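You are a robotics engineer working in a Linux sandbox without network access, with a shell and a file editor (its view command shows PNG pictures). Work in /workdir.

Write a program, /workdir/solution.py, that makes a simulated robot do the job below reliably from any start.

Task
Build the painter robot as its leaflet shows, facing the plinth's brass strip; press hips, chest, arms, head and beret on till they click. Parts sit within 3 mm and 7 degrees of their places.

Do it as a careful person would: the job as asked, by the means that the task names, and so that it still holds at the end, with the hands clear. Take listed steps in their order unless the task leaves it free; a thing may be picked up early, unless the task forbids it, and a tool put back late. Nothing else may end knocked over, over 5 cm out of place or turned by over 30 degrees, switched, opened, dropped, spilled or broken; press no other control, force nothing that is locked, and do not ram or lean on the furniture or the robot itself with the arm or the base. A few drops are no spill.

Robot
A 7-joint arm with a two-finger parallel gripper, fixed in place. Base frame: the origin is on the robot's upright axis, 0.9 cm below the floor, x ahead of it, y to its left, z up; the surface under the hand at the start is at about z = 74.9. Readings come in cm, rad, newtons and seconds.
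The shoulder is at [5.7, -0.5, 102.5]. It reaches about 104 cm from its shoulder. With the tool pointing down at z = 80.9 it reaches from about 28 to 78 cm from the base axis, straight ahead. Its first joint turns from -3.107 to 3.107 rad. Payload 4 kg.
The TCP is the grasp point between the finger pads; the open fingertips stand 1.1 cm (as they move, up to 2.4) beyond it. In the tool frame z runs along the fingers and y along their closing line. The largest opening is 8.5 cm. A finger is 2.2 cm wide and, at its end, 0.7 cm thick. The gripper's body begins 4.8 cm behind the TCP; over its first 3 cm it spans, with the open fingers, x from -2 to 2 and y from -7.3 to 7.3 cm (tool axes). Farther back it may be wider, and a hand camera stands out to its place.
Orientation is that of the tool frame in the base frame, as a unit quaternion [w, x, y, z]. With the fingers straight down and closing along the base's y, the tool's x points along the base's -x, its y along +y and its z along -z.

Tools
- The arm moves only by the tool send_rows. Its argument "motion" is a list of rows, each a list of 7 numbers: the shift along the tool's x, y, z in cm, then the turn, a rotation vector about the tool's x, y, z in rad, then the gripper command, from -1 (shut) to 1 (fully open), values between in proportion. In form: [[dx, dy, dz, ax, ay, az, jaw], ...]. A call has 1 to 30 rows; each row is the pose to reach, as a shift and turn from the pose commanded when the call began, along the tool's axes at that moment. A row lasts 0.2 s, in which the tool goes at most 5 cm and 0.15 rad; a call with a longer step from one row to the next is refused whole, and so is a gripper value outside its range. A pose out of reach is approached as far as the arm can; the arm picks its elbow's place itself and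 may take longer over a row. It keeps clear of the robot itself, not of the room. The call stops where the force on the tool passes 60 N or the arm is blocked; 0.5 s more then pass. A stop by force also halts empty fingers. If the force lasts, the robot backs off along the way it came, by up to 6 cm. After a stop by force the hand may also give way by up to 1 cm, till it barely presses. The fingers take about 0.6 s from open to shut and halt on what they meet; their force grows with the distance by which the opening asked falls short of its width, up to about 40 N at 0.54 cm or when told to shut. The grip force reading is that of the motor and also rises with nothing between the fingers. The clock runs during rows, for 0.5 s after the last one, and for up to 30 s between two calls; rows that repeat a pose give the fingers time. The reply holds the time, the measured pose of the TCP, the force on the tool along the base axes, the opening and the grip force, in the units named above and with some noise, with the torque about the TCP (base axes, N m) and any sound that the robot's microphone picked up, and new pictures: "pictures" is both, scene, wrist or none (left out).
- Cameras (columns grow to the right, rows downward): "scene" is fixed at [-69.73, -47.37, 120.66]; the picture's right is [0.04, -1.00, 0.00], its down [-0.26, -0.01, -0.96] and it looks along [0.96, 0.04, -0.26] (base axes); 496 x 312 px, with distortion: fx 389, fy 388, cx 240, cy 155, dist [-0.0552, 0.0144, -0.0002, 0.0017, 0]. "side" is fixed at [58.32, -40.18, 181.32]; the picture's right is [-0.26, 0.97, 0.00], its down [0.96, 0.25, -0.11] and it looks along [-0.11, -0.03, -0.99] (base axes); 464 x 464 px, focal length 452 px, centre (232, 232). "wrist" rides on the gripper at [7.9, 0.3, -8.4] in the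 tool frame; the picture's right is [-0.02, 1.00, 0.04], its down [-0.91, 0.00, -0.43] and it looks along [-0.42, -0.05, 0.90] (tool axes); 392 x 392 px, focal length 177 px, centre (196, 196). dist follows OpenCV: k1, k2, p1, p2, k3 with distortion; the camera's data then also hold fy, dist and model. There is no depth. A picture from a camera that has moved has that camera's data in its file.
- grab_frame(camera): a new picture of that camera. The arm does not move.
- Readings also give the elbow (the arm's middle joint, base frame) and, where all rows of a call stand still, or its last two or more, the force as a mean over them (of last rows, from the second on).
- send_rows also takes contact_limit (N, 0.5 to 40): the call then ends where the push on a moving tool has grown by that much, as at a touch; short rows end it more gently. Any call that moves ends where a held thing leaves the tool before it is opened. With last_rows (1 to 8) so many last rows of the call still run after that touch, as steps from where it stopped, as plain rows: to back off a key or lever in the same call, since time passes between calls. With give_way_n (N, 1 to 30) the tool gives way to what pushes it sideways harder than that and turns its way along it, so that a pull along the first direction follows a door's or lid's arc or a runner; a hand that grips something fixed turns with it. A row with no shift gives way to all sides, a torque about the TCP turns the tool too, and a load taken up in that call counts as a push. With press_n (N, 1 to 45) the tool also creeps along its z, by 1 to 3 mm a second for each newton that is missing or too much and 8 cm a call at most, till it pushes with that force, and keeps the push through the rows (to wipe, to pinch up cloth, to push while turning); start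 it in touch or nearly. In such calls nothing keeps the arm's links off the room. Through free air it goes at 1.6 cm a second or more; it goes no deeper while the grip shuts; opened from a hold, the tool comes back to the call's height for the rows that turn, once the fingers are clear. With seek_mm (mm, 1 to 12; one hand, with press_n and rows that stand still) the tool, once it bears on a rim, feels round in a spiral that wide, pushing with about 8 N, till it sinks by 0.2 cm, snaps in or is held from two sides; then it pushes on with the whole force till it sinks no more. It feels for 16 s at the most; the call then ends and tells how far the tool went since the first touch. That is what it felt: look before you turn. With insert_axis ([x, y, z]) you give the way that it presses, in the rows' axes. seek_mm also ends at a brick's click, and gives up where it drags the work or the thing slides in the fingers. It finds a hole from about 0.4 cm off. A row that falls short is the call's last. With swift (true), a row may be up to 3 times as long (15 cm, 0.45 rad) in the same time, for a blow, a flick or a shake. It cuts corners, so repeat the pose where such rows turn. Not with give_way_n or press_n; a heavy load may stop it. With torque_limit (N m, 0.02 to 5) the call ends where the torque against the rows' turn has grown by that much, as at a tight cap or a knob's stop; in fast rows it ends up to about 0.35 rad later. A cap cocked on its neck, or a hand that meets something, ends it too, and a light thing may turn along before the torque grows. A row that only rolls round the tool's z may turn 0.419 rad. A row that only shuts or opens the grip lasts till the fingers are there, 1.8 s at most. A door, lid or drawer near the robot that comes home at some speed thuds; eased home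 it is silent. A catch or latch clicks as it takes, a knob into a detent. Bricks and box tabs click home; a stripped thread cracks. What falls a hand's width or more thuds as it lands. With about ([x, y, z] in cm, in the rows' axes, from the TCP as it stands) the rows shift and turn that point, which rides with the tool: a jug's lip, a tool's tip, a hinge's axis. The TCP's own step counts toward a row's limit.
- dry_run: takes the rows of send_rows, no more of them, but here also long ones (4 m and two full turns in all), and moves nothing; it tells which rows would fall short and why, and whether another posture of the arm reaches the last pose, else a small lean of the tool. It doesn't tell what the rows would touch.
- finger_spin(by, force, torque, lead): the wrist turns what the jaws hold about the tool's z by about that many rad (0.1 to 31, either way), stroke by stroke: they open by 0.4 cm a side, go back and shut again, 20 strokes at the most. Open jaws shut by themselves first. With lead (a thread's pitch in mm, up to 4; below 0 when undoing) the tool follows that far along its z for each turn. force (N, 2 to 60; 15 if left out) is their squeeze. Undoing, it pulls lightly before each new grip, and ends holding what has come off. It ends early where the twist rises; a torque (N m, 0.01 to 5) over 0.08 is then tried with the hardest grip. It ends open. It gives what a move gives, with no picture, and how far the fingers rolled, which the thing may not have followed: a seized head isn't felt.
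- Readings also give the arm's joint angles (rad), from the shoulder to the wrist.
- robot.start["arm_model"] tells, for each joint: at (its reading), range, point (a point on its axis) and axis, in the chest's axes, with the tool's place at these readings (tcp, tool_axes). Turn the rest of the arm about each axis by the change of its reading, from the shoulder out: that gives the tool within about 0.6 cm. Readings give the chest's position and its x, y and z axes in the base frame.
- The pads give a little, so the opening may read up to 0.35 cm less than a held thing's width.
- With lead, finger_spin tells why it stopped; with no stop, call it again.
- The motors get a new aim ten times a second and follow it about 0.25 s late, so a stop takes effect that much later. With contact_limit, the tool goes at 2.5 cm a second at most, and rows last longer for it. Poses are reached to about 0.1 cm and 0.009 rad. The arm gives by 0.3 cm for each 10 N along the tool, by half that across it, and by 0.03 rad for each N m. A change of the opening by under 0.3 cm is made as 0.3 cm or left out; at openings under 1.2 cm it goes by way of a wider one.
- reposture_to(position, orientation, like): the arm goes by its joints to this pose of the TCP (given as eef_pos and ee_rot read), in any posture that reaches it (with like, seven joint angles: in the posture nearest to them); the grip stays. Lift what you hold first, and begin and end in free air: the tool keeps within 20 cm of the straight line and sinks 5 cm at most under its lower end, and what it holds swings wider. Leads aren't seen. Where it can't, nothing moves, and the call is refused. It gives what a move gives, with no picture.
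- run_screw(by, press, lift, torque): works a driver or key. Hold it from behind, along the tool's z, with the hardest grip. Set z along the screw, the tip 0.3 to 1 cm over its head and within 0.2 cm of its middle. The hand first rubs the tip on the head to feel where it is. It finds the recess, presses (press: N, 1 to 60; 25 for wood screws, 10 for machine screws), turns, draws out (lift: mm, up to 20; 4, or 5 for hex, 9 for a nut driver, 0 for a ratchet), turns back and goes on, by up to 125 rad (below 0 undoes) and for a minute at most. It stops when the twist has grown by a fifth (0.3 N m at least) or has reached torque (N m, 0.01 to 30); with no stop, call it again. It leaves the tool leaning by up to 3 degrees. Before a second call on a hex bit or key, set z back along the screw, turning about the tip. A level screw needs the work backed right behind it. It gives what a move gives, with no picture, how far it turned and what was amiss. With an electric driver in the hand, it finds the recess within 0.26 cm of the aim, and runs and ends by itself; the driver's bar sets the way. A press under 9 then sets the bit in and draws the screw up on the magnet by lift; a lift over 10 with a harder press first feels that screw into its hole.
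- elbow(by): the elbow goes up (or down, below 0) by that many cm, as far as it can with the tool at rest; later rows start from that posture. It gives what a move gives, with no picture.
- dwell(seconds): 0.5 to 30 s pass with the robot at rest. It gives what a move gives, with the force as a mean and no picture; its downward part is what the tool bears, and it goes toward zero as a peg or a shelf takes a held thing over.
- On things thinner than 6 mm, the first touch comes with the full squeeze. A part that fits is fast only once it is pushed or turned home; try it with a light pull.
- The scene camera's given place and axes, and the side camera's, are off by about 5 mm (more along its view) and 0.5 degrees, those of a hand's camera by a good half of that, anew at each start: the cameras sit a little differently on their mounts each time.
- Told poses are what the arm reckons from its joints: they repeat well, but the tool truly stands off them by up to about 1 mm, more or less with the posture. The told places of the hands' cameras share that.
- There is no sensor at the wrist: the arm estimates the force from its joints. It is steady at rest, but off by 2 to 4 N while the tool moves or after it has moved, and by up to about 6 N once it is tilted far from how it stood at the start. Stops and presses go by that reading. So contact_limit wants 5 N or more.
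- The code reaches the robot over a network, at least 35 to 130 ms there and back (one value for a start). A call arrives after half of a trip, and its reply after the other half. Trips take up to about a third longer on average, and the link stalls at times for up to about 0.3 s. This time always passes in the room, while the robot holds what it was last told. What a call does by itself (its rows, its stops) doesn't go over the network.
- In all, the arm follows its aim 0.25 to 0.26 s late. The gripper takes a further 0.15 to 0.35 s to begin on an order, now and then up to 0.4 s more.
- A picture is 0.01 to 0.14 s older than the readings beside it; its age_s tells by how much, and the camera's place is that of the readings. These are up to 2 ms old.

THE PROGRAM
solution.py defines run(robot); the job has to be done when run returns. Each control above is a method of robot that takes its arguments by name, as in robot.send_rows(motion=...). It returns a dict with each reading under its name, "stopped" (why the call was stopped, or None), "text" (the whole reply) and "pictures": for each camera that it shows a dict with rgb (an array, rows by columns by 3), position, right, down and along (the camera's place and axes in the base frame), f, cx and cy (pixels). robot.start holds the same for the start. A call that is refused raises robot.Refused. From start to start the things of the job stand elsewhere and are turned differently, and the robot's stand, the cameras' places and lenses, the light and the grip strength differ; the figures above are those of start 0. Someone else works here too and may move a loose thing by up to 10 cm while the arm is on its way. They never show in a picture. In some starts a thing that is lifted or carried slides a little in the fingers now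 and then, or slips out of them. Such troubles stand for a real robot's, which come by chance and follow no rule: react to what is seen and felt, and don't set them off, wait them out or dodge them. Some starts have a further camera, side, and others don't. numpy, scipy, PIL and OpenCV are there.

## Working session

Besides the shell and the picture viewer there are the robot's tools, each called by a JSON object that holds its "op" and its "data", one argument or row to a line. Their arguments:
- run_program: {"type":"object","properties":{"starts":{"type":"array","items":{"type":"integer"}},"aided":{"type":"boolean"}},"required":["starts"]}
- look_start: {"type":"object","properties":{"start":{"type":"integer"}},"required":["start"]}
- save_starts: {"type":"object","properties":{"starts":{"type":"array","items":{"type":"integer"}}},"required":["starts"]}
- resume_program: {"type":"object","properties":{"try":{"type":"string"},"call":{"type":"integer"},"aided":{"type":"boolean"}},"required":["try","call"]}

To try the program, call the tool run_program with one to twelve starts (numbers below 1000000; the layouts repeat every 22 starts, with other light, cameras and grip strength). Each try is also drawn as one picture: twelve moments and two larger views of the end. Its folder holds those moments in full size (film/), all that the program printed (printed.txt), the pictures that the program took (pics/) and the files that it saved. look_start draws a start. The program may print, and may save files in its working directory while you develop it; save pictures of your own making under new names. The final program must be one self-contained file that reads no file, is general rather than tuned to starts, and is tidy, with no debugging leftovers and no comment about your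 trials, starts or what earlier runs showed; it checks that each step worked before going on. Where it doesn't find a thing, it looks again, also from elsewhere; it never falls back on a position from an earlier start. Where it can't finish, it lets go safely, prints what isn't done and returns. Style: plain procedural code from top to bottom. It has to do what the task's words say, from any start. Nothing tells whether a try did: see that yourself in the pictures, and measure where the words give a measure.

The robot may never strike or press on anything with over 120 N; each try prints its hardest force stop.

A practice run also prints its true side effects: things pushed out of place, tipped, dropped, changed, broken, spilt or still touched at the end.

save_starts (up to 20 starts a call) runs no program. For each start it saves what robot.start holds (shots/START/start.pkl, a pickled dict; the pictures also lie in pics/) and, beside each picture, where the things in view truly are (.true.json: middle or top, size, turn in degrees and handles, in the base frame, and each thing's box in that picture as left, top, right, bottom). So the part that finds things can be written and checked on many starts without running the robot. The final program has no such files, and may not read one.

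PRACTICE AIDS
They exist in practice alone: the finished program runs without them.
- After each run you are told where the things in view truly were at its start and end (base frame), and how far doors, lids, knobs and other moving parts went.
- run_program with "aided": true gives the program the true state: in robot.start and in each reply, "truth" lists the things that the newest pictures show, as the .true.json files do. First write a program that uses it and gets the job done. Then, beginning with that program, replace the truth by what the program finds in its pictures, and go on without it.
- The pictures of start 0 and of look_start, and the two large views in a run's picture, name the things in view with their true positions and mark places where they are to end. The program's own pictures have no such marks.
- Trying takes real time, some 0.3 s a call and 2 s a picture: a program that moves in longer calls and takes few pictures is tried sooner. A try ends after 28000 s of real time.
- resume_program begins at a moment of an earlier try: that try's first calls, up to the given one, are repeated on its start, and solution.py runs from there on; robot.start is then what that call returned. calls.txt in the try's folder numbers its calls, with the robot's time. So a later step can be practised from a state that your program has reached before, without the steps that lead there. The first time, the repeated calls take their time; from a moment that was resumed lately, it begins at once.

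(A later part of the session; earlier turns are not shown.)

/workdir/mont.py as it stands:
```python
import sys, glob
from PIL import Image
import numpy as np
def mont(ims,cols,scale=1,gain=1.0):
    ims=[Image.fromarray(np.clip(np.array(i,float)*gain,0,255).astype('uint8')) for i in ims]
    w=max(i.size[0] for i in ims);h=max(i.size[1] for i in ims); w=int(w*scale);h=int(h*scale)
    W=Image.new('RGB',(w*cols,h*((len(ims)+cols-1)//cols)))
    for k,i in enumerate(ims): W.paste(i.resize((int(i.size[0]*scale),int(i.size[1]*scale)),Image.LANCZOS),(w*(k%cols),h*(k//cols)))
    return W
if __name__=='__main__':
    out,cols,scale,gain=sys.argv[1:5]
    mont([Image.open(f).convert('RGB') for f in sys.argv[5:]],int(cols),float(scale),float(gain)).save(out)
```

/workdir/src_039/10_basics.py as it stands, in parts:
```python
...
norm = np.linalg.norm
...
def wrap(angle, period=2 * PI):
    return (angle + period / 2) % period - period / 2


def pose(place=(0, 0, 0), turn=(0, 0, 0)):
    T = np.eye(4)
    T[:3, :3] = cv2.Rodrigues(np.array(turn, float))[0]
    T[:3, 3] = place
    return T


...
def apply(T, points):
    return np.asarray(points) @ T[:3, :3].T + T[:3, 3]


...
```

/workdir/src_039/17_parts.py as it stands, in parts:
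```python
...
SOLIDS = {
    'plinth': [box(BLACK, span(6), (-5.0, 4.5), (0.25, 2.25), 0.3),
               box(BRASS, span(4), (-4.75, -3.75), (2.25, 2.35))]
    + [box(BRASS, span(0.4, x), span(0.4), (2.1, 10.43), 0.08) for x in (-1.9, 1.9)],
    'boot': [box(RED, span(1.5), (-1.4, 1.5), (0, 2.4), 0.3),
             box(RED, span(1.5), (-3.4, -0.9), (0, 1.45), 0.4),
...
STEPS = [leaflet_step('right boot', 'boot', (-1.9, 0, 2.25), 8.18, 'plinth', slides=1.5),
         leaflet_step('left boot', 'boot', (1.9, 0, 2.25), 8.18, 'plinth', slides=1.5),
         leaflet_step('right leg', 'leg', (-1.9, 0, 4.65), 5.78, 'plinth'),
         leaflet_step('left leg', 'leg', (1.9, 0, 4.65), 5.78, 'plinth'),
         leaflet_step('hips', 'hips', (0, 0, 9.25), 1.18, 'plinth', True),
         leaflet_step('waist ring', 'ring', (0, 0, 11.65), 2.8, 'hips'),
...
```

View /workdir/runs/039_start167/film.png

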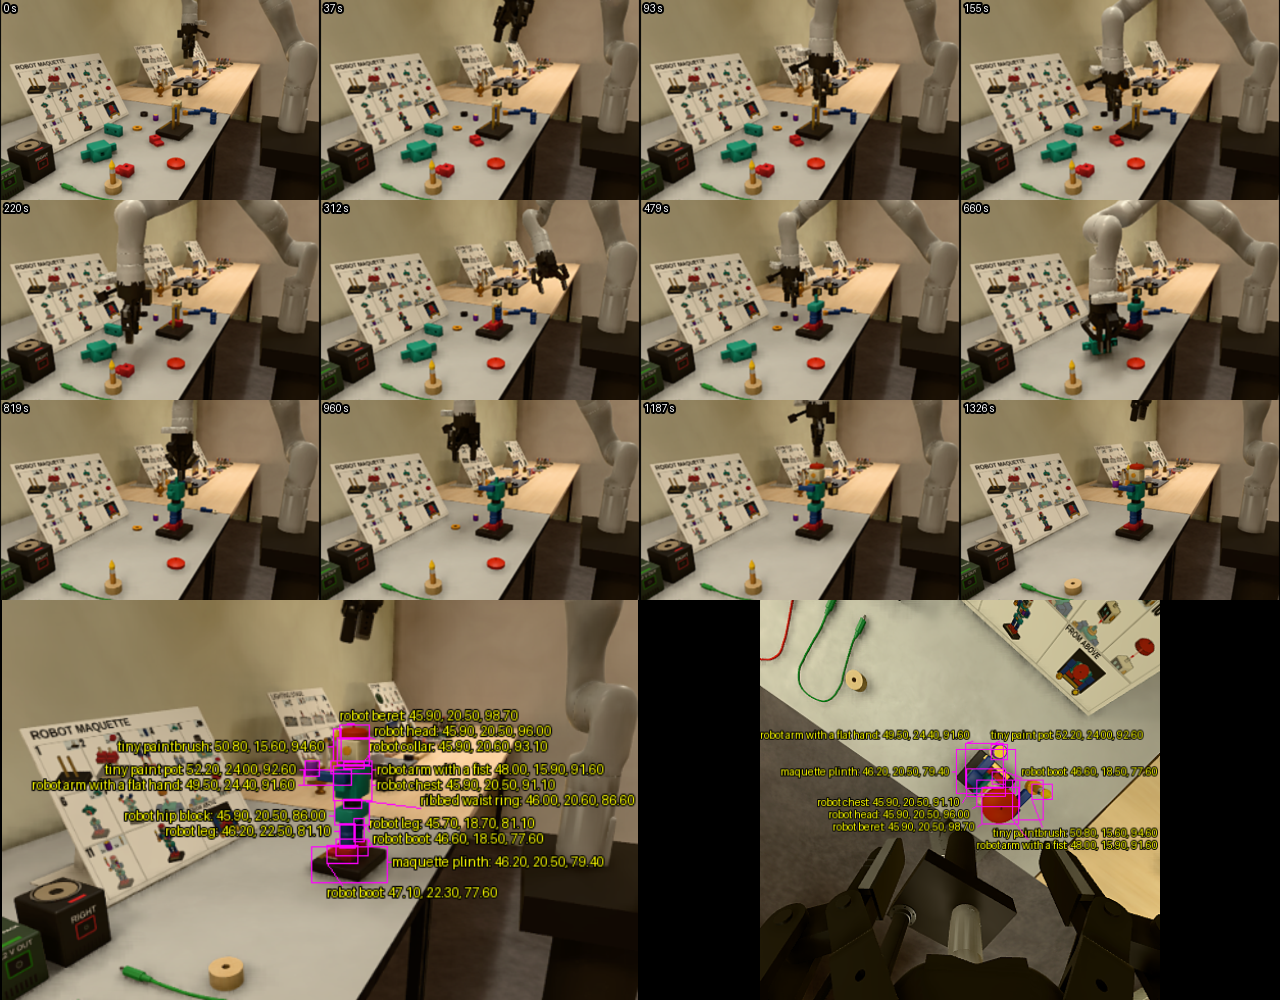

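```bash
cd /workdir && export OMP_NUM_THREADS=1 && cat > chk.py <<'E'
from dev import *
# plinth, boot, leg, boot, leg, ring, collar, pot, brush, hips, chest, fist, palm, head, beret: x y z [yaw]
D={154:"49.5 -40.8 79.3 -29;47.5 -40.5 77.5 -29;51.4 -41.5 81.0;50.9 -42.4 77.5 -28;48.0 -39.8 81.0;49.7 -40.6 86.5;49.7 -40.6 93.0;50.6 -47.7 92.6;43.3 -43.2 94.6;49.7 -40.6 85.9 -29;49.7 -40.6 91.0 -29;44.6 -40.9 91.6 -29;51.9 -45.3 91.6 -29;49.7 -40.6 96.0 -29;49.7 -40.7 98.7",
156:"58.7 -26.1 80.2 -141;56.8 -26.8 78.4 -142;60.3 -25.1 81.9;59.8 -24.4 78.4 -143;57.5 -27.5 81.9;58.9 -26.3 87.4;58.9 -26.3 93.9;51.9 -24.5 93.4;58.9 -19.4 95.4;58.9 -26.3 86.8 -141;58.9 -26.3 91.9 -141;60.6 -21.6 92.4 -141;53.7 -26.7 92.4 -141;58.9 -26.3 96.8 -142;58.9 -26.3 99.5",
157:"54.0 19.8 79.8 -21;55.6 18.5 77.9 -20;52.4 20.8 81.4;52.0 19.9 77.9 -21;56.0 19.4 81.4;54.2 20.1 87.0;54.1 20.1 93.5;56.1 13.2 93.0;48.2 16.6 95.0;54.1 20.1 86.4 -21;54.1 20.1 91.5 -21;49.2 19.1 92.0 -21;57.1 15.8 92.0 -21;54.1 20.1 96.4 -21;54.1 20.1 99.1",
158:"49.1 -23.9 78.4 37;48.0 -25.6 76.6 36;47.5 -24.9 80.1;51.1 -23.3 76.6 37;50.5 -22.6 80.1;49.0 -23.7 85.6;48.9 -23.7 92.2;55.9 -25.6 91.7;48.9 -30.6 93.7;49.0 -23.7 85.0 37;49.0 -23.7 90.2 37;47.2 -28.4 90.7 37;54.2 -23.5 90.7 37;49.0 -23.7 95.1 37;49.0 -23.7 97.8",
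159:"22.8 -43.5 78.6 -7;20.8 -44.0 76.7 -7;24.6 -43.5 80.2;24.6 -44.5 76.7 -7;20.9 -43.1 80.2;22.9 -43.3 85.8;22.9 -43.3 92.3;26.4 -49.5 91.8;17.9 -48.2 93.8;22.8 -43.3 85.2 -7;22.8 -43.3 90.3 -7;18.2 -45.4 90.8 -7;26.7 -46.8 90.8 -7;22.8 -43.3 95.2 -7;22.8 -43.3 97.9",
161:"34.5 -58.4 79.7 -19;32.5 -58.5 77.9 -19;36.4 -58.8 81.4;36.1 -59.7 77.9 -19;32.8 -57.6 81.4;34.7 -58.2 86.9;34.6 -58.1 93.5;36.8 -65.0 93.0;28.8 -61.9 95.0;34.6 -58.2 86.3 -19;34.6 -58.2 91.5 -19;29.7 -59.3 92.0 -19;37.7 -62.4 92.0 -19;34.6 -58.2 96.4 -18;34.6 -58.2 99.1",
162:"51.8 -18.6 80.1 -137;52.7 -16.8 78.3 -136;53.3 -17.5 81.8;50.0 -19.4 78.3 -137;50.6 -20.1 81.8;52.0 -18.8 87.3;51.9 -18.8 93.8;44.9 -17.5 93.3;51.5 -11.9 95.3;52.0 -18.8 86.7 -137;52.0 -18.8 91.8 -137;53.3 -13.9 92.3 -137;46.8 -19.5 92.3 -137;52.0 -18.8 96.7 -137;52.0 -18.8 99.4",
163:"61.3 -24.8 78.9 -33;62.4 -26.4 77.1 -35;59.8 -23.6 80.6;59.3 -24.3 77.1 -33;63.0 -25.6 80.6;61.4 -24.6 86.1;61.4 -24.5 92.7;61.8 -31.7 92.2;54.9 -26.7 94.2;61.4 -24.6 85.5 -33;61.4 -24.6 90.7 -33;56.3 -24.4 91.2 -33;63.4 -29.4 91.2 -33;61.4 -24.6 95.6 -34;61.4 -24.6 98.3",
167:"46.2 20.5 79.4 82;46.6 18.5 77.6 82;46.2 22.5 81.1;47.1 22.3 77.6 82;45.7 18.7 81.1;46.0 20.6 86.6;45.9 20.6 93.1;52.2 24.0 92.6;50.8 15.6 94.6;45.9 20.5 86.0 82;45.9 20.5 91.1 82;48.0 15.9 91.6 83;49.5 24.4 91.6 83;45.9 20.5 96.0 82;45.9 20.5 98.7",
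169:"54.9 -5.8 78.6 94;55.5 -3.9 76.8 92;54.6 -4.0 80.3;55.7 -7.7 76.8 94;54.8 -7.7 80.3;54.6 -5.8 85.8;54.7 -5.9 92.3;60.1 -1.2 91.8;60.3 -9.8 93.8;54.7 -5.9 85.2 94;54.7 -5.9 90.3 93;57.6 -10.0 90.8 93;57.4 -1.4 90.8 93;54.7 -5.9 95.2 93;54.7 -5.9 97.9",
171:"29.8 -35.7 79.8 154;28.4 -34.2 78.0 155;31.4 -36.7 81.5;31.8 -35.9 78.0 155;28.0 -35.0 81.5;29.6 -35.9 87.0;29.7 -35.9 93.5;28.3 -28.8 93.1;35.9 -32.9 95.1;29.7 -35.9 86.4 155;29.7 -35.9 91.5 154;34.7 -35.3 92.1 154;27.1 -31.3 92.1 154;29.7 -35.9 96.4 154;29.7 -35.9 99.2",
175:"34.5 -55.5 79.4 177;32.7 -54.8 77.6 177;32.7 -55.8 81.1;36.5 -55.0 77.6 177;36.5 -55.9 81.1;34.6 -55.8 86.6;34.5 -55.8 93.1;30.5 -49.9 92.6;39.1 -50.6 94.6;34.5 -55.8 86.0 177;34.5 -55.8 91.1 177;39.0 -53.3 91.6 177;30.4 -52.6 91.6 177;34.5 -55.8 96.0 177;34.6 -55.8 98.8"}
K='plinth boot leg boot leg ring collar pot brush hips chest fist palm head beret'.split()
def mid(k):
    p=np.concatenate([s.points for s in SOLIDS[k]]); lo,hi=p.min(0),p.max(0); lo[2]=0; return (lo+hi)/2
for s,t in D.items():
    r=[np.array(x.split(),float) for x in t.split(';')]
    P=pose(r[0][:3],Z*np.radians(r[0][3]))@pose(-mid('plinth'))
    e=[(min(norm(apply(P@st.seat,mid(k))-v[:3]) for st in STEPS if st.kind==k),k) for k,v in zip(K[1:],r[1:])]
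    print(s,'worst %.2f cm %s'%max(e),'yaw',max(abs(wrap(v[3]-r[0][3],360)) for v in r if len(v)>3))
E
python chk.py; cat > solution.py <<'E'
def run(robot):
    r=robot.send_rows(motion=[[0,0,0,0,0,0,1]],pictures='both')
    print({(t['name'][-8:],t['centre'][1]):t.get('tilt') for t in r['truth']})
E
```

```text
154 worst 0.17 cm beret yaw 1.0
156 worst 0.19 cm beret yaw 2.0
157 worst 0.20 cm leg yaw 1.0
158 worst 0.15 cm pot yaw 1.0
159 worst 0.19 cm beret yaw 0.0
161 worst 0.13 cm ring yaw 1.0
162 worst 0.19 cm beret yaw 1.0
163 worst 0.13 cm fist yaw 2.0
167 worst 0.20 cm beret yaw 1.0
169 worst 0.21 cm beret yaw 2.0
171 worst 0.17 cm head yaw 1.0
175 worst 0.19 cm leg yaw 0.0
```

{"op": "resume_program", "data": {
  "try": "039_start167",
  "call": 722,
  "aided": true
}}

```text
start 167: the program ran to its end; ended at 1327 s after 1 calls; force stops 0; side effects: none; picture: runs/040_start167/film.png
truly, at the start (base frame, cm): maquette plinth middle [46.2, 20.5, 79.4], turned 82.0 degrees; robot boot middle [48.8, 31.4, 75.4], turned -126.0 degrees; robot leg middle [35.0, 5.7, 76.5], turned -129.0 degrees; robot boot middle [49.9, 51.0, 75.4], turned 85.0 degrees; robot leg middle [51.2, 5.3, 76.5], turned 45.0 degrees; ribbed waist ring middle [64.7, 7.4, 75.0], turned -90.0 degrees; robot collar middle [60.3, 22.6, 74.7], turned -45.0 degrees; tiny paint pot middle [57.8, 10.7, 75.4], turned 70.0 degrees; tiny paintbrush middle [48.5, 58.2, 78.4], turned -131.0 degrees; robot hip block middle [65.8, 28.8, 76.0], turned -8.0 degrees; robot chest middle [61.7, 45.7, 76.3], turned 58.0 degrees; robot arm with a fist middle [46.1, -2.2, 75.2], turned 121.0 degrees; robot arm with a flat hand middle [39.3, -8.2, 75.2], turned -93.0 degrees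; robot head middle [54.7, -7.7, 76.6], turned -87.0 degrees; robot beret middle [38.6, 42.0, 75.3], turned 79.0 degrees; mini lamp middle [62.5, -31.8, 76.4], turned -104.0 degrees
truly, at the end (base frame, cm): maquette plinth middle [46.2, 20.5, 79.4], turned 82.0 degrees; robot boot middle [46.6, 18.5, 77.6], turned 82.0 degrees; robot leg middle [46.2, 22.5, 81.1], turned -61.0 degrees; robot boot middle [47.1, 22.3, 77.6], turned 82.0 degrees; robot leg middle [45.7, 18.7, 81.1], turned 119.0 degrees; ribbed waist ring middle [46.0, 20.6, 86.6], turned 7.0 degrees; robot collar middle [45.9, 20.6, 93.1], turned 18.0 degrees; tiny paint pot middle [52.2, 24.0, 92.6], turned 93.0 degrees; tiny paintbrush middle [50.8, 15.6, 94.6], turned -164.0 degrees; robot hip block middle [45.9, 20.5, 86.0], turned 82.0 degrees; robot chest middle [45.9, 20.5, 91.1], turned 82.0 degrees; robot arm with a fist middle [48.0, 15.9, 91.6], turned 83.0 degrees; robot arm with a flat hand middle [49.5, 24.4, 91.6], turned 83.0 degrees; robot head middle [45.9, 20.5, 96.0], turned 82.0 degrees; robot beret middle [45.9, 20.5, 98.7], turned 99.0 degrees
{('e plinth', 20.5): 0, ('bot boot', 18.5): 0, ('obot leg', 22.5): 0, ('bot boot', 22.3): 0, ('obot leg', 18.7): 0, ('ist ring', 20.6): 0, ('t collar', 20.6): 0, ('aint pot', 24.0): 0, ('intbrush', 15.6): 0, ('ip block', 20.5): 0, ('ot chest', 20.5): 0, ('h a fist', 15.9): 0, ('lat hand', 24.4): 0, ('bot head', 20.5): 0, ('ot beret', 20.5): 0}
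```

```bash
cd /workdir && cp final_039.py solution.py && md5sum solution.py runs/039_start167/solution.py
```

```text
2c7e6a9252e08a1bc9f108902468b92b  solution.py
2c7e6a9252e08a1bc9f108902468b92b  runs/039_start167/solution.py
```

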